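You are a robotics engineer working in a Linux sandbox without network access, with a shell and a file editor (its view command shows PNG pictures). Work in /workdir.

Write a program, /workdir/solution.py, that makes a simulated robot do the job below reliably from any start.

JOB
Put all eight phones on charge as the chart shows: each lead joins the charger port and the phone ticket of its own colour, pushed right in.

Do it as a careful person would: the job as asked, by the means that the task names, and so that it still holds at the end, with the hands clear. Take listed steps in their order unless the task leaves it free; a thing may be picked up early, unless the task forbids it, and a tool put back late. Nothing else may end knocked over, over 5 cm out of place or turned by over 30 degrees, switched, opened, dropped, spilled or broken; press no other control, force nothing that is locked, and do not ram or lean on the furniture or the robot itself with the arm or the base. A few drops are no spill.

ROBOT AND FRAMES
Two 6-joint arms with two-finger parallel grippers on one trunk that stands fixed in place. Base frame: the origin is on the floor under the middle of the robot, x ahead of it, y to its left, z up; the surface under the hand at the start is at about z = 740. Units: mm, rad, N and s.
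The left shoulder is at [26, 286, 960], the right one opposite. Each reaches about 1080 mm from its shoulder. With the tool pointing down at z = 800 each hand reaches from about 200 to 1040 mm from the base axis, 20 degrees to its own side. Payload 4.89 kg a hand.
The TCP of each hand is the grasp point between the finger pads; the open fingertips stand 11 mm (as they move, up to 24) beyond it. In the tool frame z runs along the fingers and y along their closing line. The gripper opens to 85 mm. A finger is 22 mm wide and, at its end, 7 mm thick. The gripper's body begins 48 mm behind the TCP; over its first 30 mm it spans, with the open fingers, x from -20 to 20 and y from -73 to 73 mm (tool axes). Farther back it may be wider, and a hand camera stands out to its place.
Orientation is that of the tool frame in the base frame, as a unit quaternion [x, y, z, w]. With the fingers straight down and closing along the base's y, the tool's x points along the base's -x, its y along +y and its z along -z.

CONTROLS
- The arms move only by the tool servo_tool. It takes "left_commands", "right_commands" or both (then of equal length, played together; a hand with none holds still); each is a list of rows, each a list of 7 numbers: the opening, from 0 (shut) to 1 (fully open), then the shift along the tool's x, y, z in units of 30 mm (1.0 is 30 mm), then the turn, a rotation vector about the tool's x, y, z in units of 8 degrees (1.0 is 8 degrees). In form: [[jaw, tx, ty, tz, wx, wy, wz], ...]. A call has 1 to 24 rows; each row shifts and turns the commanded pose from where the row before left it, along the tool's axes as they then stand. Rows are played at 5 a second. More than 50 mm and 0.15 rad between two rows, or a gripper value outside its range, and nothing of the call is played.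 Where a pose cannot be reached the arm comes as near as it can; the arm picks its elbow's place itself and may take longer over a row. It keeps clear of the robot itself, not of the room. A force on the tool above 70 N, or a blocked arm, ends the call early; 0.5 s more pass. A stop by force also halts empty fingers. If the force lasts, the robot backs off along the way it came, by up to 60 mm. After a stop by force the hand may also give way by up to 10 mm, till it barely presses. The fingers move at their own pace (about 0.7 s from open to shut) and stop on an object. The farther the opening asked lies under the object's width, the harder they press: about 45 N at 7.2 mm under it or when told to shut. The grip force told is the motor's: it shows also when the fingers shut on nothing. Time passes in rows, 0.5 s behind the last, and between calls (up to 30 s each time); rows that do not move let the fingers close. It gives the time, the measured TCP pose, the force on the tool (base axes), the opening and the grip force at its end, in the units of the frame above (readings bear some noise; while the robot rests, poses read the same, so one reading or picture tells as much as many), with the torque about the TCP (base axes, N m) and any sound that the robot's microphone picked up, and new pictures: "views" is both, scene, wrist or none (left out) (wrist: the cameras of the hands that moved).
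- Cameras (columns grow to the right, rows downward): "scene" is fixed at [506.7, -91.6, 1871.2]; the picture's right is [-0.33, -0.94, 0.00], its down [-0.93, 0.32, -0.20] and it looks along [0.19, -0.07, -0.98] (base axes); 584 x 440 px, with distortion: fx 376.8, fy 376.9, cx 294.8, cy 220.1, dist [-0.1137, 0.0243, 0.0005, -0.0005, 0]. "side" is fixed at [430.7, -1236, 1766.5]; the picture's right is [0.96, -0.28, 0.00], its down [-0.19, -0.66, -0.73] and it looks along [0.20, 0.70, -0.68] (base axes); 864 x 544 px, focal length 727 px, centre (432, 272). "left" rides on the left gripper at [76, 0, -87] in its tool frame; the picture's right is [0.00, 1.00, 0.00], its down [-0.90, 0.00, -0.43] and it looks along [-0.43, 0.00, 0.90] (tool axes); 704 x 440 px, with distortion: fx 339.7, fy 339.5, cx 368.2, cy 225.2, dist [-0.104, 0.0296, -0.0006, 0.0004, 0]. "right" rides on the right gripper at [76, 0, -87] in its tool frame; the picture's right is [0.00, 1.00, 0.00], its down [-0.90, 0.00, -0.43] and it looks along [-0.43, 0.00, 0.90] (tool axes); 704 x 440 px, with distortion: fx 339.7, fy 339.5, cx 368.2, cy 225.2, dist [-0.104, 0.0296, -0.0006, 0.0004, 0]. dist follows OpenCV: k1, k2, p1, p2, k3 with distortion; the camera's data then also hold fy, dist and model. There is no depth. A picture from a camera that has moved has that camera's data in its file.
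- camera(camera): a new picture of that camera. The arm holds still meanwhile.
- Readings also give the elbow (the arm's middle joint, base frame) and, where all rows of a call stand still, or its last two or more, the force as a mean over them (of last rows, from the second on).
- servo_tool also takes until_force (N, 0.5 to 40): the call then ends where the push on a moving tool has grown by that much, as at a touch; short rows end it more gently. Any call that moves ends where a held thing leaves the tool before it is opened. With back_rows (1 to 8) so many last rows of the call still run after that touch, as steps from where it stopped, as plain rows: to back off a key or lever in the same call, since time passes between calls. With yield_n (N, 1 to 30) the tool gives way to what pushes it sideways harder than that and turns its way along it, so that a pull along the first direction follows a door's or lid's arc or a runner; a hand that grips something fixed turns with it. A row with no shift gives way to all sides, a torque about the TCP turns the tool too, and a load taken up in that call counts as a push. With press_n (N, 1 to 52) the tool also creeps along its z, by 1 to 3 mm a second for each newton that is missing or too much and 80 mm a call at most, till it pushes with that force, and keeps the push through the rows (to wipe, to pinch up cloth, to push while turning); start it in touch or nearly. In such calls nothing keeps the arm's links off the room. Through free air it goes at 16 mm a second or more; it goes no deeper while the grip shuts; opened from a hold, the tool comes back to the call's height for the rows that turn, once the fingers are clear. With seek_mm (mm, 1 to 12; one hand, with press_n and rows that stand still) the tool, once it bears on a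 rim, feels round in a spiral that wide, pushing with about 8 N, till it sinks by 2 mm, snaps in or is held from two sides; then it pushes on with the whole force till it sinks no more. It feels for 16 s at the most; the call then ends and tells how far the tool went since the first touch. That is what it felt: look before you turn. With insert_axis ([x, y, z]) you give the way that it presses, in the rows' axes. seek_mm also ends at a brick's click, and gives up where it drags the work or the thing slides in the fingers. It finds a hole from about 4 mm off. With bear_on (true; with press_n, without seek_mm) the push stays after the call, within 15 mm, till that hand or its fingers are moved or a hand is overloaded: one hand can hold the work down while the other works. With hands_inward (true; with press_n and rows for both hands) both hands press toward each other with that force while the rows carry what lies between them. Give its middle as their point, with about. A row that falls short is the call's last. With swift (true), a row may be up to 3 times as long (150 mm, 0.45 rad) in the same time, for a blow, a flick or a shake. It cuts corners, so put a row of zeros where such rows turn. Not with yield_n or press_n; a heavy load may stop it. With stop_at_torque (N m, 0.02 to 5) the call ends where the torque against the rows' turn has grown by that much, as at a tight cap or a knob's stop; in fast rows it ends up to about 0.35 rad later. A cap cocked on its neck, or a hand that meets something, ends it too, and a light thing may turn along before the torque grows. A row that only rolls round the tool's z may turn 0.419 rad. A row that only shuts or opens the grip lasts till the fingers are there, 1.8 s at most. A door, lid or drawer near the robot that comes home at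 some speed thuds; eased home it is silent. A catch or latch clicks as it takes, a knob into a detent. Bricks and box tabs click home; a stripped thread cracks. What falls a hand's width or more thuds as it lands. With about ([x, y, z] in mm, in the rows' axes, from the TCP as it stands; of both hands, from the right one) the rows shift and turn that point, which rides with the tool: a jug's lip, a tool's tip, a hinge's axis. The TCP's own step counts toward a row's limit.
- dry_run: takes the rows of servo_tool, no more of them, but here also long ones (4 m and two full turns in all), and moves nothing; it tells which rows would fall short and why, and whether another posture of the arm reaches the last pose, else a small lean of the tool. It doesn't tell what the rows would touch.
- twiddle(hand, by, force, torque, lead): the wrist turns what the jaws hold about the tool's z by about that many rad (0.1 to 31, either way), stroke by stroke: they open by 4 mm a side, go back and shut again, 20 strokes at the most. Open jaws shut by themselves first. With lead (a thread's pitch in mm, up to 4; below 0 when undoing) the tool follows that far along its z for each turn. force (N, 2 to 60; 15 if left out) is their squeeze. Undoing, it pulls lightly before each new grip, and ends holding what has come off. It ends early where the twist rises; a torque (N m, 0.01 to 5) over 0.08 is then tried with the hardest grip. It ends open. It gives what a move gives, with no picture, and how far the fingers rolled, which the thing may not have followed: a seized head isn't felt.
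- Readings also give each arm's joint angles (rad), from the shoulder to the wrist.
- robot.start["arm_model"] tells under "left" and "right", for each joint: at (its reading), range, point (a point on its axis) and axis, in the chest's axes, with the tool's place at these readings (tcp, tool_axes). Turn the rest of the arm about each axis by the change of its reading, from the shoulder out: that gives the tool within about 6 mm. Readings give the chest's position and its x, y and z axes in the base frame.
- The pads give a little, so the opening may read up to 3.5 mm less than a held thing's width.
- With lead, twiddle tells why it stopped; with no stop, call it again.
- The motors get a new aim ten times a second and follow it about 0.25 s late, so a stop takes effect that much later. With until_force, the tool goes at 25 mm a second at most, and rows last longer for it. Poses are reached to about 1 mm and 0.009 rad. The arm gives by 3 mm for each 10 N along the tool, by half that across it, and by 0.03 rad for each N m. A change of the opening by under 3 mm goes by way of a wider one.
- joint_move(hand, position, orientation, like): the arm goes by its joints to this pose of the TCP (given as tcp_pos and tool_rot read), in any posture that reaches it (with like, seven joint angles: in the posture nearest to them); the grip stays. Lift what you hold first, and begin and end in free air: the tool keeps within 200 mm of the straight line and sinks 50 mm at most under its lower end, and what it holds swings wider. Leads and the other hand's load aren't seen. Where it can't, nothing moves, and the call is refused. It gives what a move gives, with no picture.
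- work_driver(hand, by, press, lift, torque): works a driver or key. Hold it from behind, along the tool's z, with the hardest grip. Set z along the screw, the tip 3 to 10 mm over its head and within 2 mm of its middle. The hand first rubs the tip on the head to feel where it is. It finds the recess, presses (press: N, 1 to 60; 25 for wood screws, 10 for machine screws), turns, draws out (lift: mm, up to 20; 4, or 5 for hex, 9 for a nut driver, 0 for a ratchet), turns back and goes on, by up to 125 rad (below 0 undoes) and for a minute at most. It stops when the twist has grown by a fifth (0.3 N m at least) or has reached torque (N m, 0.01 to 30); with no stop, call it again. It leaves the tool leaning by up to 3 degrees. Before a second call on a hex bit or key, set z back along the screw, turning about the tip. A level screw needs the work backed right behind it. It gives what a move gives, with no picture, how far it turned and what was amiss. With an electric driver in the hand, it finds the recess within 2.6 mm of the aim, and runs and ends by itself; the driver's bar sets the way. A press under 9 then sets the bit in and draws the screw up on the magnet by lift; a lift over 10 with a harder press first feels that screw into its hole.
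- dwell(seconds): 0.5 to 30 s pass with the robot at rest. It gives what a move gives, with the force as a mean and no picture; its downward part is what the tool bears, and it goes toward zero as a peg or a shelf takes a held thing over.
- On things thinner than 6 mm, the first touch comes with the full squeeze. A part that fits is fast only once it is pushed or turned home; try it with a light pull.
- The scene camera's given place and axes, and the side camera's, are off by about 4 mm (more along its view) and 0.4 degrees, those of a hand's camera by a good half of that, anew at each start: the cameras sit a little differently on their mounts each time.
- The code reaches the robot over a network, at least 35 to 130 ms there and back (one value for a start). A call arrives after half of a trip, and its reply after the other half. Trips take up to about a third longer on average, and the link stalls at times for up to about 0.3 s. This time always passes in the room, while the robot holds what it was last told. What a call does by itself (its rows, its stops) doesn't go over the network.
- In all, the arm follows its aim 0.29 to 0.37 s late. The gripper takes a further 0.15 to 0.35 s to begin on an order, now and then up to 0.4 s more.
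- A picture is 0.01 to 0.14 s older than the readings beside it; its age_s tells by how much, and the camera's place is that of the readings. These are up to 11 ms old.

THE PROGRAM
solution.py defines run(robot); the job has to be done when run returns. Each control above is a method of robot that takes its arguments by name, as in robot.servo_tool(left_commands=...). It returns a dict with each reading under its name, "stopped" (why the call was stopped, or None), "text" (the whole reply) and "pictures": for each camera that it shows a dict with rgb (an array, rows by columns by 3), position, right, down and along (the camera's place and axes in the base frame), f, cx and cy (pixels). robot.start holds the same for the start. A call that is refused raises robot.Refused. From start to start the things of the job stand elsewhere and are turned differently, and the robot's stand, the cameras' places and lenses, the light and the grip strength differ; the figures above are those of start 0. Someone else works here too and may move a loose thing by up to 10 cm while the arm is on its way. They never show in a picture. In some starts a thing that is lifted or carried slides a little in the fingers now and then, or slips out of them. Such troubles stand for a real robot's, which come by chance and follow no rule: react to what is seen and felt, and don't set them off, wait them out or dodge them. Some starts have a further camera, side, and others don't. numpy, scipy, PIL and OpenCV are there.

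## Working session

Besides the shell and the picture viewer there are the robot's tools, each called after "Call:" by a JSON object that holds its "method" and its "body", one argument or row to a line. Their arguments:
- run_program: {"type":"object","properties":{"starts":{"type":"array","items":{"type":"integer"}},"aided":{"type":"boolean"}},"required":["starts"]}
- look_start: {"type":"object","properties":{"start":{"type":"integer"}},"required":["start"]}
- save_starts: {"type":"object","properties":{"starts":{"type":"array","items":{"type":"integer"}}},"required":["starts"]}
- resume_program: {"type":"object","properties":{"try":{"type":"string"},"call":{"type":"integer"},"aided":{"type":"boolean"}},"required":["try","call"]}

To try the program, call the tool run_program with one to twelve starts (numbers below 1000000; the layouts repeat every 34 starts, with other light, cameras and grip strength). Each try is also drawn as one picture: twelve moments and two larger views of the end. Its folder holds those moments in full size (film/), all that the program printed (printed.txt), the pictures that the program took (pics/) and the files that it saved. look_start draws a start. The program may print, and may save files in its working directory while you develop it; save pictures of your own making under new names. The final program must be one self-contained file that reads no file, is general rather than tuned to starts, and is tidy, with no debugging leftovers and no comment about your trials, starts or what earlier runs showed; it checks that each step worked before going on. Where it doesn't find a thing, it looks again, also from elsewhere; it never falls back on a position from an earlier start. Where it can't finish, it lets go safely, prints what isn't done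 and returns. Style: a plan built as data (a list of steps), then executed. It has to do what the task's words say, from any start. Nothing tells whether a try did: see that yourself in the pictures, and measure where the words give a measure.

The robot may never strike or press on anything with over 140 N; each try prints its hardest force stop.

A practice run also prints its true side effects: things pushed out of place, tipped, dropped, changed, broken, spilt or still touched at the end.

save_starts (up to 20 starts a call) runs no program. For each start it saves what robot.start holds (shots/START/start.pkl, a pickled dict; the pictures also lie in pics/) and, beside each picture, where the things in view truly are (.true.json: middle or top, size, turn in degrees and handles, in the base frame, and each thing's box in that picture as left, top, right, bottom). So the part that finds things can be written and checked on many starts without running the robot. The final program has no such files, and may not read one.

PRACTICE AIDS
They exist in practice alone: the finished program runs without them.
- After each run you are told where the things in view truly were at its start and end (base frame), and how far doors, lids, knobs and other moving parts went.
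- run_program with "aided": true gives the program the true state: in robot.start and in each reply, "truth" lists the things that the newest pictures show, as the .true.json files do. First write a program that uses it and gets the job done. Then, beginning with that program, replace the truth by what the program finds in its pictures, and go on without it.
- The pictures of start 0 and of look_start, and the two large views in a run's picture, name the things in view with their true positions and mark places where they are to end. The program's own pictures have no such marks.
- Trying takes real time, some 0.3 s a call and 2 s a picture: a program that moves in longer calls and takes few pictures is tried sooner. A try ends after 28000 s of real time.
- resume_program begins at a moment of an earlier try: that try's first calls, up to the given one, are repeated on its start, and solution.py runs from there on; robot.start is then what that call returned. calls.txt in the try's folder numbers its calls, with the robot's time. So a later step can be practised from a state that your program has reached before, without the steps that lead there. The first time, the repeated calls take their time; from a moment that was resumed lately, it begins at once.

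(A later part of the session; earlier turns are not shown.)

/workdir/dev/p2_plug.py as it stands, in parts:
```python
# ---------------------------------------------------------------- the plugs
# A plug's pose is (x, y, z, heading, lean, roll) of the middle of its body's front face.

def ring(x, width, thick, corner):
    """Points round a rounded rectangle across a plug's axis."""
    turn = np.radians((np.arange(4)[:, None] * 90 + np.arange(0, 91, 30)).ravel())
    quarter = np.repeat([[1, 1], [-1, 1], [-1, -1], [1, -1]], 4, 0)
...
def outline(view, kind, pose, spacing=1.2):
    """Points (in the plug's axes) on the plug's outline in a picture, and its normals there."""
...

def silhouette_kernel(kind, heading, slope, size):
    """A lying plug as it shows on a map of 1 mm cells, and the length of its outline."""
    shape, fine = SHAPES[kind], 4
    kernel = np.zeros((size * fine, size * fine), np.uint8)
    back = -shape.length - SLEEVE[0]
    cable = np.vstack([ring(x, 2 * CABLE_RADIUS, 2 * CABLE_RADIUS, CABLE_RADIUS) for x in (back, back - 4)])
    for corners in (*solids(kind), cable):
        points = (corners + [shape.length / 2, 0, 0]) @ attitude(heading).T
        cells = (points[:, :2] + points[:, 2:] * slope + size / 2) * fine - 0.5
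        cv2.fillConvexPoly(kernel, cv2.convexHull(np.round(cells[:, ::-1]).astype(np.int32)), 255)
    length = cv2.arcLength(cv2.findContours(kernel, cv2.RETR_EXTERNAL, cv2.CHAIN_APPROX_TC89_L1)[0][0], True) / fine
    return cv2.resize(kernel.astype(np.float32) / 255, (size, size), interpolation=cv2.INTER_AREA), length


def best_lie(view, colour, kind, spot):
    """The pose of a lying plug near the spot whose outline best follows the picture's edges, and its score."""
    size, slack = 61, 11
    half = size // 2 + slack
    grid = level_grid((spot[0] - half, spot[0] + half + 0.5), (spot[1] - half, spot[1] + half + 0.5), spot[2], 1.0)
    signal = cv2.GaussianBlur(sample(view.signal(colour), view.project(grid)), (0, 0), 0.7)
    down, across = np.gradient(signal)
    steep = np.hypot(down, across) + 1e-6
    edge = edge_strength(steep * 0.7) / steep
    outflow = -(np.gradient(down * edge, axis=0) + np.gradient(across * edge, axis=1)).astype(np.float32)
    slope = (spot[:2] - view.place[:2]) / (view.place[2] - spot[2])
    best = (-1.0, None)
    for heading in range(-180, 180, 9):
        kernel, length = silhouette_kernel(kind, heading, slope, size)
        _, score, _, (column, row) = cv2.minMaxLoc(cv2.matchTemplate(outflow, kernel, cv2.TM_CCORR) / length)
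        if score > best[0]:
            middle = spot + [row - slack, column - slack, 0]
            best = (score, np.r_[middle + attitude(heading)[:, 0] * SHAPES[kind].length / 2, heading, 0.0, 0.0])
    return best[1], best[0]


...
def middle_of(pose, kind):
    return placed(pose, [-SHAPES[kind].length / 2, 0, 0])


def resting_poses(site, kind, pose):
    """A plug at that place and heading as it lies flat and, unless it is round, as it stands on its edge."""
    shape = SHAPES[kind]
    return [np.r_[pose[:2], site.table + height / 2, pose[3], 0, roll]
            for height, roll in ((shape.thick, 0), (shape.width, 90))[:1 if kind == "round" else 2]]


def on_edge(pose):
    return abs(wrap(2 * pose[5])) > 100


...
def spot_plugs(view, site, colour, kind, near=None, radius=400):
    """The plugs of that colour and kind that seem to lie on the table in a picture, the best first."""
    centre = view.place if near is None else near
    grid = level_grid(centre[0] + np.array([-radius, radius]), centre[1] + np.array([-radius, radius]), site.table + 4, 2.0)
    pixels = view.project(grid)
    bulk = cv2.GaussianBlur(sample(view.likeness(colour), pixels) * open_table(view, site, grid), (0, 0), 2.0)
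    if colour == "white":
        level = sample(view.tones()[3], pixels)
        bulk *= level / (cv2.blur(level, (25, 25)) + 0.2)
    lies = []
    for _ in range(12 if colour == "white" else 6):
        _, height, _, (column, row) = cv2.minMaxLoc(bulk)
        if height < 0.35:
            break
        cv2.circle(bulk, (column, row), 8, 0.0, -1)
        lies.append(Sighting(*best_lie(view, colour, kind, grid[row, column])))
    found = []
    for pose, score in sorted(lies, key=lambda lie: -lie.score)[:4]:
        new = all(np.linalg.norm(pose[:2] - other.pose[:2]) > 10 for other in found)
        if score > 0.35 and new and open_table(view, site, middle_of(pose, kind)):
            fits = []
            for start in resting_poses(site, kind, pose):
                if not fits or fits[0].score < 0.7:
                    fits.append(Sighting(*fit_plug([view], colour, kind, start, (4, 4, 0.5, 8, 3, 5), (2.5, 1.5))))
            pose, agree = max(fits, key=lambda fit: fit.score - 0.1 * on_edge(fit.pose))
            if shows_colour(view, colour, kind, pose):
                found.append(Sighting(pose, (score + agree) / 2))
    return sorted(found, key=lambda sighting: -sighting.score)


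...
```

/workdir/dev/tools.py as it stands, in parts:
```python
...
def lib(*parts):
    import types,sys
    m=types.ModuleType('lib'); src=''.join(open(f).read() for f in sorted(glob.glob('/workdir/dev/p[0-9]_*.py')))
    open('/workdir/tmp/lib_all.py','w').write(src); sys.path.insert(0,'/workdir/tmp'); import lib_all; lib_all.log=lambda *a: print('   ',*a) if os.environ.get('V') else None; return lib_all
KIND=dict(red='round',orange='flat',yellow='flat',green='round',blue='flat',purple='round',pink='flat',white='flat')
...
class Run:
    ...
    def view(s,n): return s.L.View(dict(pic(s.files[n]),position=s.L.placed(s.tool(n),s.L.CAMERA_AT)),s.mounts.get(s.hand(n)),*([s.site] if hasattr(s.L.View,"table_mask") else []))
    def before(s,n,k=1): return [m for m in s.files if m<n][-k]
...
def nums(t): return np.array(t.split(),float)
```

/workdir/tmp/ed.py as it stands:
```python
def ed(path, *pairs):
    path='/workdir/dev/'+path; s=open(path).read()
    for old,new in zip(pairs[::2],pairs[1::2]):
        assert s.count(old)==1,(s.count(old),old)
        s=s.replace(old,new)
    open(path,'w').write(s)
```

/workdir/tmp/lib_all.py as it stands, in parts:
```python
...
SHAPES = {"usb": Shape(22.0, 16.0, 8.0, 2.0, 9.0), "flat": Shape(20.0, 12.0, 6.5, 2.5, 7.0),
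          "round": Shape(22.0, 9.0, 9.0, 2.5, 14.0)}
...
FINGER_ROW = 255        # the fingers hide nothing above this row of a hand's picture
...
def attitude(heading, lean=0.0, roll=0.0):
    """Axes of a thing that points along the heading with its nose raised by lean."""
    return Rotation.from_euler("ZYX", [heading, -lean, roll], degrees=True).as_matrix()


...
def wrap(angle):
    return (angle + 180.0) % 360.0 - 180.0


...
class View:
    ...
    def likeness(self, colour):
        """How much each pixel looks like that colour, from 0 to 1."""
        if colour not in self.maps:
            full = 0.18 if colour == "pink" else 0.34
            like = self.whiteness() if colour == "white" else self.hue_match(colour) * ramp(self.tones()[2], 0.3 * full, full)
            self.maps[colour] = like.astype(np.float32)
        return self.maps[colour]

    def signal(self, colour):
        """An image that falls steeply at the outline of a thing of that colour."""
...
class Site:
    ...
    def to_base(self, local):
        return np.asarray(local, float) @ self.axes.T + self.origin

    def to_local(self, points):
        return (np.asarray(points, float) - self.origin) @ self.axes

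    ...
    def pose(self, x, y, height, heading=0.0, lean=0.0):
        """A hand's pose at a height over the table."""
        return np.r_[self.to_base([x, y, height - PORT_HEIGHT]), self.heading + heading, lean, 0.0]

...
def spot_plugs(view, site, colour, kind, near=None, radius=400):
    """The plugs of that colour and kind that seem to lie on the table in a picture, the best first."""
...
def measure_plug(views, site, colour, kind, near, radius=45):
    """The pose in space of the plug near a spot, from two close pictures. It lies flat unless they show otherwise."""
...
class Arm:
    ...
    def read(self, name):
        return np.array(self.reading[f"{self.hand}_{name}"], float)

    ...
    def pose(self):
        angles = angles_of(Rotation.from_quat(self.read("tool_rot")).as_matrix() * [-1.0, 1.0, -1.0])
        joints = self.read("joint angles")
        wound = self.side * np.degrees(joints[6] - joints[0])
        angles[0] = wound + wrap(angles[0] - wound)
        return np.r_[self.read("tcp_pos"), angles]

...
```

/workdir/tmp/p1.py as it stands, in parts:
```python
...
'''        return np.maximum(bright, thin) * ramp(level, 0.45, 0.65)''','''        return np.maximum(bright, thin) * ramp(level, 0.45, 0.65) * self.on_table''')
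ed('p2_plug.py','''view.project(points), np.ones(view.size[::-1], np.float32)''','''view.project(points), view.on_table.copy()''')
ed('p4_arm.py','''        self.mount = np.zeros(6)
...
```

```bash
cd /workdir && grep -n "white" runs/026_start186/log.txt | head -40; sed -n '/== plug_in white charger/,$p' runs/026_start186/log.txt | cut -c1-200 | head -90
```

```text
11:  18 p18     27s   66r phone white [(2.39, 'flat', [79.8, -269.3, 40.3])]
13:  31 p31     51s  136r survey red:-104.795,362.323,62.238,0.970,-1.000 orange:-54.422,228.808,91.461,0.889,-1.000 yellow:-94.077,-203.728,-104.713,0.915,1.000 green:-115.724,-462.213,-52.615,0.959,1.000 blue:-246.579,369.738,125.109,0.965,-1.000 purple:-189.781,219.100,93.625,0.910,-1.000 pink:-178.454,-193.036,-78.256,0.923,1.000 white:-217.142,-297.589,-119.003,0.618,1.000
14:  31 p31     51s  144r order (np.float64(330.00329597330165), (('green', True), ('orange', True), ('yellow', True), ('pink', False), ('white', False), ('purple', False), ('blue', False), ('red', False)))  {'white<gre,pin,yel', 'green<ora,pin,pur,yel', 'blue<ora,pur,yel', 'yellow<ora,pur,red', 'orange<blu,pur,red', 'pink<yel', 'purple<pin,whi,yel', 'red<blu,ora,pur'} []
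23:  61 p61    121s  280r survey red:-105.088,362.582,62.076,0.959,-1.000 orange:-54.714,228.752,91.878,0.893,-1.000 yellow:-94.804,-203.949,-104.946,0.935,1.000 blue:-246.870,369.805,125.081,0.965,-1.000 purple:-189.862,218.703,93.950,0.931,-1.000 pink:-178.950,-193.170,-78.858,0.960,1.000 white:-218.860,-301.437,-116.715,0.585,1.000 green:1.680,-387.007,52.319,0.962,1.000
24:  61 p61    121s  282r order (np.float64(240.0033950260604), (('orange', True), ('yellow', True), ('pink', False), ('white', False), ('purple', False), ('green', False), ('blue', False), ('red', False)))  {'green<ora,pin,pur,yel', 'blue<ora,pur,yel', 'yellow<ora,pur,red', 'orange<blu,pur,red', 'pink<yel', 'purple<pin,whi,yel', 'white<pin,yel', 'red<blu,ora,pur'} []
33:  90 p90    195s  434r survey red:-105.166,362.536,62.312,0.958,-1.000 yellow:-94.812,-203.738,-104.547,0.936,1.000 blue:-247.011,369.533,125.228,0.968,-1.000 purple:-189.798,218.308,93.707,0.941,-1.000 pink:-178.940,-192.972,-78.110,0.942,1.000 white:-217.734,-297.348,-119.088,0.615,1.000 green:2.523,-387.063,52.026,0.961,1.000 orange:46.167,590.242,37.267,0.968,-1.000
34:  90 p90    195s  436r order (np.float64(130.00433386014265), (('yellow', True), ('pink', False), ('white', False), ('purple', False), ('green', False), ('blue', False), ('red', False), ('orange', False)))  {'yellow<pur,red', 'pink<yel', 'orange<blu,pur,red', 'purple<pin,whi,yel', 'red<blu,pur', 'blue<pur,yel', 'white<pin,yel', 'green<pin,pur,yel'} []
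43: 119 p119   263s  543r survey red:-104.876,362.595,62.355,0.962,-1.000 blue:-246.496,369.159,125.056,0.958,-1.000 purple:-189.591,218.856,93.379,0.936,-1.000 pink:-178.770,-193.131,-78.327,0.950,1.000 white:-218.978,-301.032,-117.501,0.599,1.000 green:1.921,-387.019,52.146,0.960,1.000 orange:46.410,590.056,37.173,0.960,-1.000 yellow:3.956,-488.853,56.583,0.928,1.000
44: 119 p119   263s  545r order (np.float64(20.003102453588326), (('pink', False), ('white', False), ('purple', False), ('green', False), ('blue', False), ('red', False), ('orange', False), ('yellow', False)))  {'yellow<pur,red', 'green<pin,pur', 'orange<blu,pur,red', 'red<blu,pur', 'white<pin', 'purple<pin,whi', 'blue<pur'} []
71: 164 p160   350s  694r == plug_in white charger
88: 191 p187   398s  792r == plug_in white phone
95: 220 p220   442s  865r == land_again white
106: 241 p237   488s  920r == plug_in white phone
124: 301 p301   584s 1064r inspect white usb -0.46 0.94 0.98 -0.36
130: 314 p314   603s 1099r == land_again white
141: 335 p331   650s 1157r == plug_in white phone
147: 369 p369   703s 1220r inspect white usb -0.20 0.95 0.97 -0.55
153: 382 p382   722s 1252r == land_again white
163: 402 p398   767s 1306r == plug_in white phone
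168: 432 p432   814s 1367r inspect white usb -0.29 0.95 0.96 -0.88
174: 445 p445   834s 1400r == land_again white
184: 465 p461   879s 1471r == plug_in white phone
190: 499 p499   937s 1541r inspect white usb -0.13 0.95 0.96 -0.84
196: 512 p512   957s 1570r == land_again white
206: 532 p528  1002s 1619r == plug_in white phone
211: 562 p562  1049s 1669r inspect white usb 0.08 0.92 0.98 -0.53
217: 575 p575  1068s 1698r == land_again white
227: 595 p591  1114s 1754r == plug_in white phone
240: 652 p652  1203s 1875r inspect white usb -0.11 0.96 0.96 -0.52
246: 665 p665  1222s 1904r == land_again white
256: 685 p681  1267s 1988r == plug_in white phone
259: 707 p707  1303s 2044r inspect white usb -0.35 0.78 0.95 -0.87
 164 p160   350s  694r == plug_in white charger
 168 p168   356s  705r sight right [-219.0 -301.0 4.0 -117.5 0.1 -0.2] 0.60 -> [-217.6 -294.4 10.2 -121.2 8.7 32.5] 0.62
 168 p168   356s  706r rival [-216.1 -295.8 7.5 -117.4 3.7 -4.0] 0.43
 168 p168   356s  706r grip right [-212.6 -273.1 30.5 -121.2 8.7 16.2] 26.00 0.00
 170 p168   363s  711r down [0.8 -0.6 0.5 0.1 -0.1 0.3] [0.0 0.9 1.0] False
 171 p168   365s  712r width 14.60 [0.4 0.6 -0.6]
 173 p173   367s  718r unrolled [15.4] [4.9] [-205.6 -276.1 31.6 -121.5 8.5 -0.1]
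 174 p173   370s  724r pressed [15.9] [6.0] [-0.2 0.6 1.9] [-205.0 -277.7 25.2 -121.0 8.5 -0.1]
 175 p173   372s  726r taken 15.90 [-0.5 -0.9 3.3] [-204.9 -277.8 25.2 -121.0 8.4 -0.0]
 178 p178   378s  745r landing [-220.2 -54.8] 0.00 side 1.00 aside 0.00
 181 p181   383s  759r hold [17.5 -0.0 -24.0] 8.42 seen [2.3 0.5 -0.7] [-0.2 4.4 -0.0] 0.70
 183 p181   386s  767r ready (0, 0) [-0.5 1.0 0.1 0.4]
 184 p181   388s  770r ready (0, 0) [1.2 -0.7 -0.7 -0.2]
 185 p181   389s  772r ready (0, 0) [-0.5 0.7 0.1 0.3]
 186 p181   390s  774r ready (0, 0) [0.0 0.0 0.2 -0.2]
 188 p187   392s  783r enter [4.3 -0.5 -0.1 -0.2] [-0.2 -0.8 -0.2] True
 189 p187   395s  788r push 0.19 [-1.6 0.4 3.8] ['snap'] True
 191 p187   398s  792r == plug_in white phone
 197 p197   406s  806r sight right [23.7 -230.6 3.2 -80.7 0.0 -0.5] 0.57 -> None 0.00
 201 p201   411s  814r sight right [-3.1 -93.8 3.3 1.2 -0.3 -0.2] 0.49 -> None 0.00
 207 p207   420s  830r TROUBLE the plug wasn't found
 207 p207   420s  830r == survey_leads
 220 p220   442s  864r survey red:-104.648,362.475,62.113,0.957,-1.000 blue:-246.827,369.859,125.152,0.960,-1.000 purple:-189.779,218.464,94.108,0.927,-1.000 green:2.096,-387.513,52.164,0.955,1.000 or
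 220 p220   442s  865r order (np.float64(20.0), (('purple', False), ('green', False), ('blue', False), ('red', False), ('orange', False), ('yellow', False)))  {'yellow<pur,red', 'orange<blu,pur,red', 
 220 p220   442s  865r == land_again white
 223 p220   459s  876r down [-0.9 1.0 -0.7 -0.3 0.3 -0.1] [-0.3 -0.1 -0.2] False
 224 p220   461s  878r width 15.90 [-0.8 -2.6 -0.1]
 225 p220   463s  881r HEARD pop
 229 p229   468s  893r landing [-243.0 -157.5] 10.96 side 1.00 aside 0.00
 232 p232   474s  902r hold [19.5 0.0 -20.7] 0 seen [2.3 0.3 -0.1] [-0.4 3.4 0.0] 0.50
 234 p232   477s  906r ready (0, 0) [-0.1 0.5 -0.5 0.3]
 235 p232   478s  908r ready (0, 0) [0.7 0.6 -0.4 0.3]
 236 p232   479s  909r ready (0, 0) [-0.8 -0.3 -0.1 -0.4]
 238 p237   482s  914r enter [2.9 -0.4 -0.2 0.1] [-8.4 -0.4 2.3] False
 239 p237   484s  917r push -0.43 [-24.0 0.2 3.8] ['snap'] False
 241 p237   488s  920r == plug_in white phone
 247 p247   496s  933r sight right [-10.0 -39.4 3.2 -34.5 -0.7 -0.6] 0.52 -> None 0.00
 251 p251   500s  938r sight right [0.2 -330.0 3.3 -82.8 -0.2 -0.5] 0.50 -> None 0.00
 259 p259   512s  959r sight right [-186.7 -207.9 10.9 -88.0 0.0 90.0] 0.60 -> [-186.2 -209.0 8.0 -87.6 5.7 79.3] 0.70
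 259 p259   512s  960r grip right [-186.1 -189.6 26.2 -87.6 5.7 -2.7] 16.50 0.00
 261 p259   518s  963r down [0.5 -0.8 -0.3 -0.3 -0.1 -0.1] [-0.4 0.0 0.0] False
 262 p259   520s  965r width 6.70 [0.2 0.2 -0.2]
 262 p259   520s  965r taken 6.70 [0.2 0.2 -0.2] [-185.6 -190.4 25.9 -87.9 5.5 -2.9]
 263 p259   521s  971r place [-140.0 -37.5 -87.6] 45.73
 276 p276   544s 1013r sight right [-155.5 -39.7 3.2 71.4 0.3 0.5] 0.75 -> [-155.2 -40.0 7.4 71.8 6.5 36.4] 0.84
 276 p276   544s 1013r grip right [-153.7 -61.7 29.9 71.8 6.5 18.2] 22.00 0.00
 278 p276   549s 1017r down [-1.1 -0.7 0.2 -0.0 -0.1 -0.4] [-0.1 -0.8 1.1] False
 279 p276   550s 1018r width 11.00 [0.1 0.2 0.6]
 281 p281   552s 1023r unrolled [11.0] [0.0] [-161.6 -59.4 31.9 72.0 6.7 -0.2]
 282 p281   555s 1028r pressed [11.0] [2.7] [-0.3 -0.1 5.3] [-160.5 -59.8 30.1 72.0 6.6 -0.4]
 283 p281   556s 1029r taken 7.30 [0.2 -0.9 -0.6] [-162.4 -58.9 27.4 72.0 6.5 -0.2]
 287 p281   562s 1038r TROUBLE the fingers shut to 7.3 mm
 287 p281   562s 1038r == inspect_plugs
 301 p301   584s 1064r inspect white usb -0.46 0.94 0.98 -0.36
 301 p301   584s 1064r inspect pink usb 0.22 0.82 1.00 -0.07
 301 p301   584s 1064r inspect pink flat -1.39 0.70 1.00 -0.45
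 301 p301   584s 1064r == survey_leads
 314 p314   603s 1098r survey red:-104.896,362.583,62.068,0.965,-1.000 blue:-246.728,369.862,125.072,0.966,-1.000 purple:-189.665,218.957,93.837,0.941,-1.000 green:1.980,-387.276,52.193,0.951,1.000 or
 314 p314   603s 1099r order (np.float64(20.0), (('purple', False), ('green', False), ('blue', False), ('red', False), ('orange', False), ('yellow', False)))  {'yellow<pur,red', 'orange<blu,pur,red', 
 314 p314   603s 1099r == land_again white
 317 p314   622s 1111r down [-0.2 0.4 0.5 -0.1 0.0 -0.2] [1.1 0.3 -0.4] False
 318 p314   623s 1113r width 15.90 [-1.3 -1.7 -0.4]
 319 p314   625s 1116r HEARD pop
 323 p323   630s 1126r landing [-210.4 -279.0] 22.14 side 1.00 aside 0.00
 326 p326   636s 1136r hold [19.5 0.0 -20.7] 0 seen [2.0 0.3 -0.3] [-0.5 2.9 -0.0] 0.57
 328 p326   639s 1141r ready (0, 0) [-0.3 -0.7 -0.6 -0.4]
 329 p326   640s 1144r ready (0, 0) [0.2 -0.3 0.9 0.1]
 330 p326   641s 1146r ready (0, 0) [0.6 -0.0 -0.4 0.1]
 332 p331   644s 1151r enter [4.3 0.1 -0.5 0.1] [0.7 -0.4 -1.0] True
 333 p331   646s 1154r push -0.02 [-14.8 -1.2 2.2] ['snap'] False
 335 p331   650s 1157r == plug_in white phone
 341 p341   658s 1167r sight right [-14.1 -389.2 3.3 -23.7 -0.2 0.7] 0.51 -> None 0.00
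 345 p345   662s 1173r sight right [37.9 -453.5 3.3 -82.5 -0.2 -0.7] 0.50 -> None 0.00
 351 p351   672s 1187r sight right [219.9 -463.4 3.3 -83.3 -0.5 -0.3] 0.51 -> None 0.00
 355 p355   679s 1198r TROUBLE the plug wasn't found
 355 p355   679s 1198r == inspect_plugs
 369 p369   703s 1220r inspect white usb -0.20 0.95 0.97 -0.55
 369 p369   703s 1220r inspect pink usb 0.34 0.87 1.00 -0.75
 369 p369   703s 1220r inspect pink flat -1.17 0.71 1.00 -0.75
 369 p369   703s 1220r == survey_leads
 382 p382   722s 1251r survey red:-105.077,362.600,62.160,0.958,-1.000 blue:-246.821,369.800,125.049,0.967,-1.000 purple:-189.748,218.775,93.599,0.936,-1.000 green:1.823,-387.405,52.187,0.950,1.000 or
 382 p382   722s 1252r order (np.float64(20.0), (('purple', False), ('green', False), ('blue', False), ('red', False), ('orange', False), ('yellow', False)))  {'yellow<pur,red', 'orange<blu,pur,red', 
 382 p382   722s 1252r == land_again white
 385 p382   740s 1262r down [-1.2 -0.7 -0.4 0.1 -0.1 0.5] [0.2 -0.3 0.6] False
 386 p382   741s 1263r width 15.90 [-0.2 0.7 0.1]
 387 p382   744s 1265r HEARD pop
 391 p391   749s 1277r landing [-197.6 8.3] 34.48 side 1.00 aside 0.00
 394 p394   755s 1287r hold [19.5 0.0 -20.7] 0 seen [2.2 0.3 -0.1] [0.2 2.8 0.0] 0.38
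 396 p394   758s 1292r ready (0, 0) [-0.8 -0.6 0.1 0.1]
 397 p394   760s 1294r ready (0, 0) [0.9 0.1 0.1 -0.4]
```

```bash
cd /workdir && cat > tmp/e42.py <<'EOF'
import sys; sys.path.insert(0,'dev')
from tools import *
L=lib()
R=Run('026_start186',L)
ns=[193,243,337,404,467,534,597,687]
tiles=[]
for n in ns:
    v=R.view(n)
    w=v.likeness('white'); s=v.signal('white')
    im=v.rgb[...,::-1].astype(np.uint8).copy()
    tiles.append(np.hstack([im[:300],cv2.cvtColor((w[:300]*255).astype(np.uint8),cv2.COLOR_GRAY2BGR)]))
    print(n,v.grey,v.plug_span,[(R.site.to_local(x.pose[:3]).round(),round(x.score,2)) for x in L.spot_plugs(v,R.site,'white','flat')])
cv2.imwrite('tmp/a.png',np.vstack(tiles[:4]))
cv2.imwrite('tmp/b.png',np.vstack(tiles[4:]))
EOF
python tmp/e42.py
```

```text
193 [206. 208. 202.] 27 [(array([  24., -231.,  -27.]), np.float64(0.58)), (array([ -3., -94., -27.]), np.float64(0.48)), (array([ -10., -175.,  -27.]), np.float64(0.43)), (array([ -27., -169.,  -27.]), np.float64(0.41))]
243 [208. 210. 204.] 28 [(array([   0., -330.,  -27.]), np.float64(0.5)), (array([  10., -201.,  -27.]), np.float64(0.48)), (array([  23., -419.,  -27.]), np.float64(0.45))]
337 [209. 210. 204.] 27 [(array([ -14., -389.,  -27.]), np.float64(0.51)), (array([  38., -453.,  -27.]), np.float64(0.49)), (array([  -4., -175.,  -27.]), np.float64(0.49))]
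404 [209. 210. 204.] 28 [(array([  -3., -103.,  -27.]), np.float64(0.55)), (array([-10., -33., -27.]), np.float64(0.5))]
467 [204. 205. 199.] 28 [(array([  89., -518.,  -27.]), np.float64(0.5)), (array([ 149., -407.,  -27.]), np.float64(0.49))]
534 [227. 229. 223.] 28 [(array([  11., -269.,  -27.]), np.float64(0.49)), (array([  -3., -135.,  -27.]), np.float64(0.49))]
597 [190. 192. 186.] 28 [(array([   7., -374.,  -27.]), np.float64(0.49)), (array([-142., -238.,  -27.]), np.float64(0.44)), (array([-40., -99., -27.]), np.float64(0.42))]
687 [213. 214. 208.] 27 [(array([ -8., -19., -27.]), np.float64(0.44)), (array([-185., -124.,  -27.]), np.float64(0.42))]
```

View /workdir/tmp/a.png

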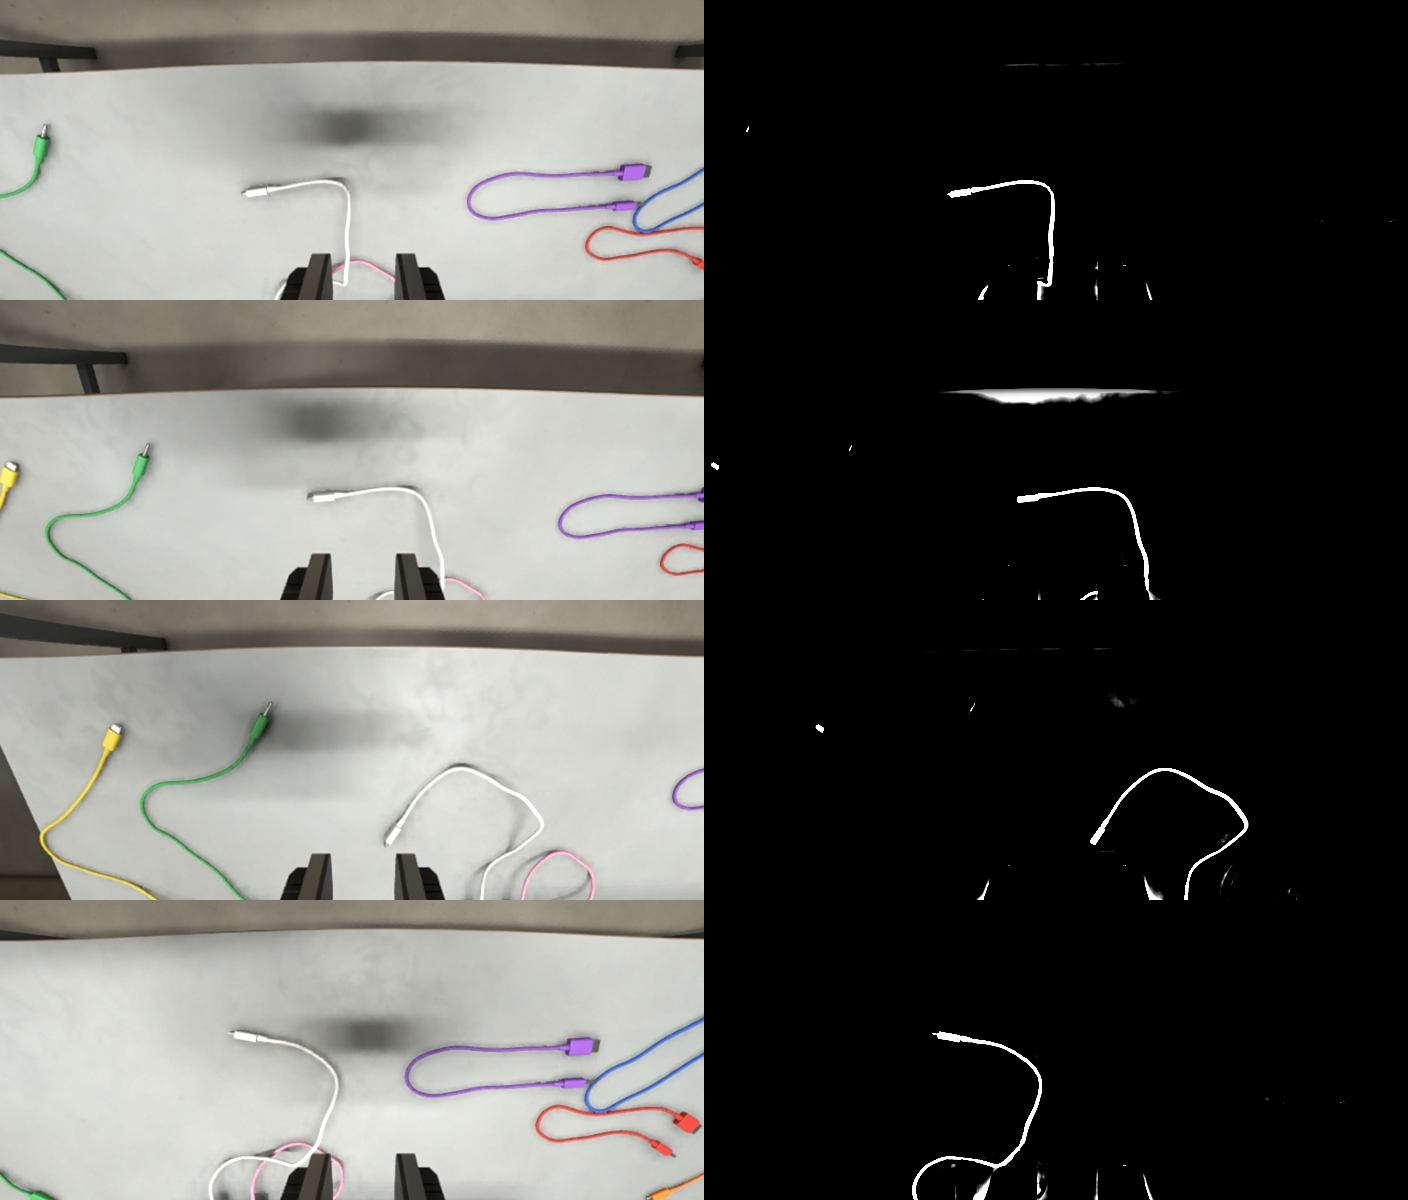

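```bash
cd /workdir && for d in runs/0*; do n=$(ls $d/pics 2>/dev/null | wc -l); [ $n -gt 10 ] && echo -n "$(basename $d):$n "; done; echo; cat tmp/ed.py; cat tmp/e37.py
```

```text
010_start0:176 010_start2:222 010_start7:182 010_start8:176 011_start0:270 011_start1:324 011_start2:290 011_start27:348 011_start29:264 011_start3:374 011_start7:252 011_start8:242 012_start14:26 012_start3:26 012_start8:26 013_start11:130 013_start8:130 014_start11:108 015_start0:508 015_start1:210 015_start16:582 015_start2:692 015_start21:554 015_start27:394 015_start29:234 015_start3:526 016_start0:224 016_start1:60 016_start16:162 016_start34:64 016_start50:80 017_start0:266 017_start15:306 017_start16:436 017_start2:304 017_start21:284 017_start25:344 017_start27:260 017_start3:458 017_start30:258 017_start31:252 017_start6:274 017_start9:278 018_start3:82 019_start16:44 020_start101:252 020_start69:262 020_start72:280 020_start73:266 020_start75:270 020_start76:266 020_start78:246 020_start86:378 020_start87:292 020_start88:316 020_start90:282 020_start91:378 021_start78:28 022_start73:16 023_start113:312 023_start114:314 023_start115:652 023_start116:320 023_start119:242 023_start126:248 023_start128:358 023_start130:668 023_start131:638 023_start134:274 023_start73:268 023_start78:282 024_start137:1080 024_start139:1264 024_start141:882 024_start146:1208 024_start147:1036 024_start148:584 024_start149:1010 024_start150:1054 024_start152:574 024_start159:694 024_start164:1178 024_start165:860 025_start165:112 026_start165:258 026_start171:242 026_start173:248 026_start175:288 026_start180:282 026_start181:390 026_start182:240 026_start183:274 026_start184:268 026_start186:662 026_start193:244 026_start198:232 
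def ed(path, *pairs):
    path='/workdir/dev/'+path; s=open(path).read()
    for old,new in zip(pairs[::2],pairs[1::2]):
        assert s.count(old)==1,(s.count(old),old)
        s=s.replace(old,new)
    open(path,'w').write(s)
import sys,types; sys.path.insert(0,'/workdir/dev')
from tools import *
def load(d):
    m=types.ModuleType('m'); exec(''.join(open(f).read() for f in sorted(glob.glob(d+'/p[0-9]_*.py'))),m.__dict__); m.log=lambda *a:None; return m
old,new=load('old/dev_v6'),load('dev')
part=int(sys.argv[1])
for d in sorted(glob.glob('runs/020_*')+glob.glob('runs/023_*'))[part::2]:
    out=[]
    for L in(old,new):
        R=Run(d,L); n=[int(l.split()[0]) for l in R.lines if ' survey ' in l][0]
        ns=[m for m in sorted(R.files) if m<=n][-6:]; vs=[R.view(m) for m in ns]
        M=L.TableMap(R.site); M.update(vs); res={}
        for c in ('white','pink','yellow'):
            course=M.course(c); mid=R.site.to_base(course.mean(0) if len(course) else np.zeros(3)); f=[]
            for v in sorted(vs,key=lambda v:np.linalg.norm(v.place-mid)):
                if all(s.score<.8 for s in f): f+=L.spot_plugs(v,R.site,c,'usb')
            s=max(f,key=lambda s:s.score) if f else None
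            res[c]=(len(course),round(float(s.score),2) if s else 0,R.site.to_local(s.pose[:3])[:2].round().astype(int).tolist() if s else None)
        out.append(res)
    print(d[5:],' | '.join(f'{c} {out[0][c][:2]}>{out[1][c][:2]}'+('' if out[0][c][2] and out[1][c][2] and np.abs(np.subtract(out[0][c][2],out[1][c][2])).max()<5 else f' MOVED {out[0][c][2]} {out[1][c][2]}') for c in res),flush=True)
```

```bash
cd /workdir && cp -r dev old/dev_v7b 2>/dev/null; cat > tmp/ed50.py <<'EOF'
from ed import ed
ed('p2_plug.py',
'''def silhouette_kernel(kind, heading, slope, size):
    """A lying plug as it shows on a map of 1 mm cells, and the length of its outline."""''',
'''def silhouette_kernel(kind, heading, roll, slope, size):
    """A lying plug as it shows on a map of 1 mm cells, and the length of its outline."""''',
'''@ attitude(heading).T
        cells''','''@ attitude(heading, 0, roll).T
        cells''',
'''    for heading in range(-180, 180, 9):
        kernel, length = silhouette_kernel(kind, heading, slope, size)
        _, score, _, (column, row) = cv2.minMaxLoc(cv2.matchTemplate(outflow, kernel, cv2.TM_CCORR) / length)
''','''    for heading, roll in product(range(-180, 180, 9), resting_rolls(kind)):
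        kernel, length = silhouette_kernel(kind, heading, roll, slope, size)
        _, score, _, (column, row) = cv2.minMaxLoc(cv2.matchTemplate(outflow, kernel, cv2.TM_CCORR) / length)
        score -= EDGE_DOUBT * bool(roll)
''',
'''def resting_poses(site, kind, pose):
    """A plug at that place and heading as it lies flat and, unless it is round, as it stands on its edge."""
    shape = SHAPES[kind]
    return [np.r_[pose[:2], site.table + height / 2, pose[3], 0, roll]
            for height, roll in ((shape.thick, 0), (shape.width, 90))[:1 if kind == "round" else 2]]
''','''def resting_poses(site, kind, pose):
    """The ways in which a plug may rest at that place and heading."""
    shape = SHAPES[kind]
    return [np.r_[pose[:2], site.table + (shape.width if roll else shape.thick) / 2, pose[3], 0, roll] for roll in resting_rolls(kind)]
''',
'''def silhouette_kernel(''','''def resting_rolls(kind):
    """A plug lies flat or, unless it is round, stands on its edge."""
    return (0,) if kind == "round" else (0, 90)


def silhouette_kernel(''',
'''        bulk *= level / (cv2.blur(level, (25, 25)) + 0.2)
''','''        bulk *= level / (cv2.blur(level, (25, 25)) + 0.2) * (pixels[..., 1] < FINGER_ROW)
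''',
'''fit.score - 0.1 * on_edge(fit.pose))''','''fit.score - EDGE_DOUBT * on_edge(fit.pose))''',
'''# A plug's pose is (x, y, z, heading, lean, roll) of the middle of its body's front face.
''','''# A plug's pose is (x, y, z, heading, lean, roll) of the middle of its body's front face.

EDGE_DOUBT = 0.1    # a plug on its edge has to score this much better, for it looks much like a cable

''')
EOF
(cd tmp && python ed50.py) && cat > tmp/e43.py <<'EOF'
import sys,types,time; sys.path.insert(0,'/workdir/dev')
from tools import *
def load(d):
    m=types.ModuleType('m'); exec(''.join(open(f).read() for f in sorted(glob.glob(d+'/p[0-9]_*.py'))),m.__dict__); m.log=lambda *a:None; return m
old,new=load('old/dev_v7'),load('dev')
part=int(sys.argv[1])
for d in sorted(glob.glob('runs/020_*')+glob.glob('runs/023_*')+glob.glob('runs/026_*'))[part::2]:
    R=Run(d,new); Ro=Run(d,old); cur=None
    for l in R.lines:
        m=re.search(r'^\s*(\d+) .*== (\w+) ?(\w*) ?(\w*)',l)
        if m:
            cur=(m[3],int(m[1])) if m[2]=='plug_in' and m[4]=='phone' else None; last=None; continue
        if not cur: continue
        m=re.search(r'sight \w+ \[(.*?)\] (\S+) -> \[(.*?)\] (\S+)',l)
        if m: last=nums(m[3])
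        if ' taken ' in l and last is not None:
            c,n0=cur; n=min(k for k in R.files if k>n0); cur=None
            if c!='white' and abs(last[5])<25: continue
            kind=KIND[c]; pose=np.r_[R.site.to_base(last[:3]-[0,0,30]),last[3:]]; mid=new.middle_of(pose,kind); out=[]
            for L,r in((old,Ro),(new,R)):
                t=time.time(); f=L.spot_plugs(r.view(n),r.site,c,kind); t=time.time()-t
                ok=[np.linalg.norm((L.middle_of(s.pose,kind)-mid)[:2])<15 and abs(L.wrap(s.pose[3]-pose[3]))<30 for s in f]
                out.append('rank %s true %.2f false %.2f %.1fs'%(ok.index(True) if any(ok) else '-',max([s.score for s,o in zip(f,ok) if o],default=0),max([s.score for s,o in zip(f,ok) if not o],default=0),t))
            print(d[5:],c,n,'roll %4.0f z %4.1f'%(last[5],last[2]),' | '.join(out),flush=True)
EOF
(python tmp/e43.py 0 > tmp/o0.txt 2>&1 & python tmp/e43.py 1 > tmp/o1.txt 2>&1; wait); sort tmp/o0.txt tmp/o1.txt; python tmp/e42.py
```

```text
020_start101 white 282 roll    0 z  3.3 rank 0 true 0.80 false 0.50 2.2s | rank 0 true 0.80 false 0.00 3.8s
020_start69 white 239 roll    0 z  3.3 rank 0 true 0.79 false 0.00 2.2s | rank 0 true 0.79 false 0.00 3.7s
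020_start72 white 342 roll    0 z  3.3 rank 0 true 0.84 false 0.58 2.1s | rank 0 true 0.84 false 0.00 3.6s
020_start73 pink 113 roll   59 z  6.3 rank 0 true 0.78 false 0.50 1.5s | rank 0 true 0.85 false 0.58 2.0s
020_start73 white 206 roll   -0 z  3.3 rank 0 true 0.80 false 0.52 2.1s | rank 0 true 0.80 false 0.00 2.8s
020_start75 blue 308 roll   89 z  8.4 rank 0 true 0.84 false 0.57 1.4s | rank 0 true 0.92 false 0.62 2.1s
020_start75 white 361 roll    0 z  3.3 rank 0 true 0.73 false 0.56 2.0s | rank 0 true 0.73 false 0.00 3.9s
020_start76 white 325 roll    0 z  3.3 rank 0 true 0.79 false 0.64 2.2s | rank 0 true 0.79 false 0.00 4.0s
020_start78 white 331 roll    9 z  3.7 rank 0 true 0.89 false 0.66 2.0s | rank 0 true 0.89 false 0.00 3.7s
020_start86 pink 679 roll   86 z  8.0 rank 1 true 0.61 false 0.70 1.4s | rank 0 true 0.86 false 0.70 2.5s
020_start86 white 540 roll    0 z  3.3 rank 0 true 0.87 false 0.60 1.9s | rank 0 true 0.87 false 0.00 3.9s
020_start87 white 167 roll   -0 z  3.2 rank 0 true 0.82 false 0.49 2.2s | rank 0 true 0.82 false 0.41 4.2s
020_start88 white 236 roll   30 z  4.9 rank 0 true 0.74 false 0.61 2.1s | rank 0 true 0.74 false 0.00 3.5s
020_start88 white 282 roll  -13 z  4.3 rank - true 0.00 false 0.47 2.3s | rank - true 0.00 false 0.00 4.2s
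020_start90 white 206 roll    0 z  3.3 rank 0 true 0.89 false 0.00 1.9s | rank 0 true 0.89 false 0.00 3.4s
020_start91 white 551 roll   -0 z  3.2 rank 0 true 0.85 false 0.00 2.2s | rank 0 true 0.85 false 0.00 4.0s
023_start113 blue 371 roll  -57 z  5.9 rank 0 true 0.90 false 0.00 1.6s | rank 0 true 0.90 false 0.00 2.5s
023_start113 white 187 roll    0 z  3.3 rank 0 true 0.95 false 0.00 1.8s | rank 0 true 0.95 false 0.00 4.0s
023_start114 white 242 roll   -0 z  3.3 rank 0 true 0.78 false 0.00 2.2s | rank 0 true 0.78 false 0.51 3.6s
023_start115 white 736 roll   94 z  7.2 rank - true 0.00 false 0.56 2.3s | rank 0 true 0.87 false 0.44 3.2s
023_start115 white 802 roll  -12 z  3.9 rank 0 true 0.92 false 0.51 2.0s | rank 0 true 0.92 false 0.51 3.6s
023_start116 white 309 roll    0 z  3.2 rank 0 true 0.78 false 0.00 2.1s | rank 0 true 0.78 false 0.00 3.4s
023_start116 white 379 roll   -0 z  3.3 rank 0 true 0.82 false 0.44 2.1s | rank 0 true 0.82 false 0.44 4.1s
023_start119 white 357 roll    0 z  3.3 rank 0 true 0.80 false 0.00 2.1s | rank 0 true 0.80 false 0.00 3.6s
023_start126 white 196 roll   -0 z  3.3 rank 0 true 0.79 false 0.52 2.1s | rank 0 true 0.79 false 0.00 3.5s
023_start128 white 440 roll   26 z  6.2 rank 0 true 0.84 false 0.47 2.1s | rank 0 true 0.84 false 0.00 3.7s
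023_start128 white 468 roll    0 z  3.3 rank 0 true 0.83 false 0.48 2.2s | rank 0 true 0.83 false 0.00 3.8s
023_start130 white 559 roll  -15 z  5.0 rank 0 true 0.80 false 0.56 2.2s | rank 0 true 0.80 false 0.00 1.8s
023_start131 white 883 roll    0 z  3.3 rank 0 true 0.87 false 0.00 2.0s | rank 0 true 0.87 false 0.42 3.3s
023_start134 white 455 roll   -0 z  3.3 rank 0 true 0.81 false 0.49 2.0s | rank 0 true 0.81 false 0.46 3.8s
023_start73 pink 113 roll   88 z  7.5 rank 0 true 0.70 false 0.51 1.3s | rank 0 true 0.80 false 0.59 2.2s
023_start73 white 198 roll   -0 z  3.3 rank 0 true 0.81 false 0.56 2.5s | rank 0 true 0.81 false 0.00 2.8s
023_start78 white 194 roll    0 z  3.3 rank 0 true 0.84 false 0.52 2.0s | rank 0 true 0.84 false 0.39 4.2s
026_start165 white 328 roll    0 z  3.3 rank 0 true 0.80 false 0.00 2.1s | rank 0 true 0.80 false 0.00 3.9s
026_start171 white 242 roll   -0 z  3.3 rank 0 true 0.78 false 0.46 2.1s | rank 0 true 0.78 false 0.34 3.7s
026_start173 white 249 roll    0 z  3.3 rank 0 true 0.74 false 0.58 2.3s | rank 0 true 0.74 false 0.00 4.0s
026_start175 pink 117 roll   88 z  6.0 rank 0 true 0.59 false 0.48 1.4s | rank 1 true 0.62 false 0.68 2.1s
026_start175 pink 174 roll  -55 z  5.8 rank 0 true 0.64 false 0.52 1.6s | rank 0 true 0.70 false 0.53 2.3s
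026_start175 white 244 roll    0 z  3.3 rank 0 true 0.87 false 0.64 2.2s | rank 0 true 0.87 false 0.00 3.8s
026_start180 white 347 roll   -0 z  3.3 rank 0 true 0.92 false 0.00 2.0s | rank 0 true 0.92 false 0.00 3.8s
026_start181 white 219 roll    0 z  3.3 rank 0 true 0.80 false 0.53 2.4s | rank 0 true 0.80 false 0.00 1.8s
026_start182 white 220 roll   -0 z  3.3 rank 0 true 0.90 false 0.00 2.3s | rank 0 true 0.90 false 0.00 3.7s
026_start183 white 355 roll   -0 z  3.3 rank 0 true 0.79 false 0.52 2.3s | rank 0 true 0.79 false 0.00 3.5s
026_start184 white 393 roll    0 z  3.3 rank 0 true 0.83 false 0.48 2.3s | rank 0 true 0.83 false 0.00 3.8s
026_start186 white 243 roll   79 z  8.0 rank - true 0.00 false 0.50 2.3s | rank 0 true 0.54 false 0.35 4.2s
026_start186 white 597 roll   92 z  8.5 rank 1 true 0.44 false 0.49 2.3s | rank 0 true 0.44 false 0.00 3.6s
026_start193 white 250 roll   -0 z  3.3 rank 0 true 0.81 false 0.51 2.2s | rank 0 true 0.81 false 0.00 3.8s
026_start198 white 231 roll    0 z  3.3 rank 0 true 0.80 false 0.68 2.4s | rank 0 true 0.80 false 0.00 3.6s
193 [206. 208. 202.] 27 [(array([-166., -173.,  -26.]), np.float64(0.66)), (array([-167., -141.,  -27.]), np.float64(0.41))]
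243 [208. 210. 204.] 28 [(array([-186., -210.,  -27.]), np.float64(0.54)), (array([-182., -177.,  -27.]), np.float64(0.35))]
337 [209. 210. 204.] 27 [(array([ -99., -256.,  -26.]), np.float64(0.69))]
404 [209. 210. 204.] 28 [(array([-198., -113.,  -27.]), np.float64(0.77)), (array([-61., -62., -24.]), np.float64(0.53))]
467 [204. 205. 199.] 28 [(array([ -74., -264.,  -27.]), np.float64(0.54)), (array([-102., -247.,  -28.]), np.float64(0.42))]
534 [227. 229. 223.] 28 [(array([-188., -162.,  -26.]), np.float64(0.71)), (array([-189., -127.,  -27.]), np.float64(0.38)), (array([-278.,  -74.,  -27.]), np.float64(0.31)), (array([-278., -105.,  -27.]), np.float64(0.31))]
597 [190. 192. 186.] 28 [(array([-142., -238.,  -27.]), np.float64(0.44))]
687 [213. 214. 208.] 27 [(array([-182., -121.,  -23.]), np.float64(0.77))]
```

```bash
cd /workdir && cat > tmp/e44.py <<'EOF'
import sys,types,time; sys.path.insert(0,'/workdir/dev')
from tools import *
def load(d):
    m=types.ModuleType('m'); exec(''.join(open(f).read() for f in sorted(glob.glob(d+'/p[0-9]_*.py'))),m.__dict__); m.log=lambda *a:None; return m
old,new=load('old/dev_v7'),load('dev')
part=int(sys.argv[1]); same=0
for d in sorted(glob.glob('runs/020_*')+glob.glob('runs/023_*')+glob.glob('runs/026_*'))[part::2]:
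    R=Run(d,new); Ro=Run(d,old); cur=None
    for i,l in enumerate(R.lines):
        m=re.search(r'^\s*(\d+) .*== (\w+) ?(\w*) ?(\w*)',l)
        if m: cur=(m[3],m[4]); continue
        m=re.search(r'^\s*\d+ p(\d+) .*sight \w+ \[(.*?)\] (\S+) -> (\[.*?\]|None) (\S+)',l)
        if m and float(m[5])<0.7:
            c,e=cur; kind='usb' if e=='charger' else KIND[c]; n=int(m[1]); rough=nums(m[2])
            near=new.middle_of(np.r_[R.site.to_base(rough[:3]-[0,0,30]),rough[3:]],kind); res=[]
            for L,r in((old,Ro),(new,R)):
                p,a=L.measure_plug([r.view(r.before(n)),r.view(n)],r.site,c,kind,near)
                res.append((np.zeros(6) if p is None else np.r_[r.site.to_local(p[:3])+[0,0,30],p[3:]],a))
            if abs(res[0][1]-res[1][1])<0.03 and np.abs(res[0][0]-res[1][0])[:3].max()<2: same+=1; continue
            nxt=[x[22:60] for x in R.lines[i+1:i+9] if ' taken ' in x or 'TROUBLE' in x or ' sight ' in x][:1]
            print(d[5:],c,kind,n,' | '.join('%s %.2f'%(p.round().astype(int).tolist(),a) for p,a in res),nxt,flush=True)
print('same',same)
EOF
(timeout 560 python tmp/e44.py 0 > tmp/o0.txt 2>&1 & timeout 560 python tmp/e44.py 1 > tmp/o1.txt 2>&1; wait); sort tmp/o0.txt tmp/o1.txt
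```

```text
020_start91 white flat 508 [-32, 73, 3, -103, 0, 0] 0.12 | [0, 0, 0, 0, 0, 0] 0.00 [' sight right [-65.2 -176.6 3.3 14.2 0.']
020_start91 white flat 512 [0, 0, 0, 0, 0, 0] 0.00 | [-67, -163, 6, 35, -13, -55] 0.22 [" TROUBLE the plug wasn't found"]
023_start114 pink flat 287 [-113, -156, 8, 43, 5, 86] 0.41 | [-127, -169, 6, -135, -8, 92] 0.37 [' sight right [-35.2 -125.6 3.3 0.8 -0.']
023_start114 pink flat 291 [-31, -114, 26, 5, 6, 85] 0.37 | [-65, -120, 22, -165, -11, 89] 0.39 [' sight right [-112.6 -150.3 8.5 -142.9']
023_start114 pink flat 297 [-130, -173, 6, -132, -2, 77] 0.38 | [-148, -182, 3, -142, 0, 0] 0.38 [' sight right [-82.3 -132.7 1.7 35.6 -0']
023_start114 pink flat 301 [-79, -124, 14, 39, 6, 87] 0.42 | [-39, -105, 3, 25, 0, 0] 0.26 [' sight right [-218.9 -14.6 3.3 107.2 -']
023_start131 pink usb 374 [-135, -69, 4, -34, 0, 0] 0.48 | [-138, -68, 9, -37, 1, 102] 0.51 [" TROUBLE the plug wasn't found"]
026_start181 purple usb 548 [-190, -463, 8, 130, 0, 85] 0.49 | [-191, -463, 8, 132, 0, 90] 0.54 [' sight right [35.5 -487.1 4.0 14.9 0.3']
same 34
same 37
```

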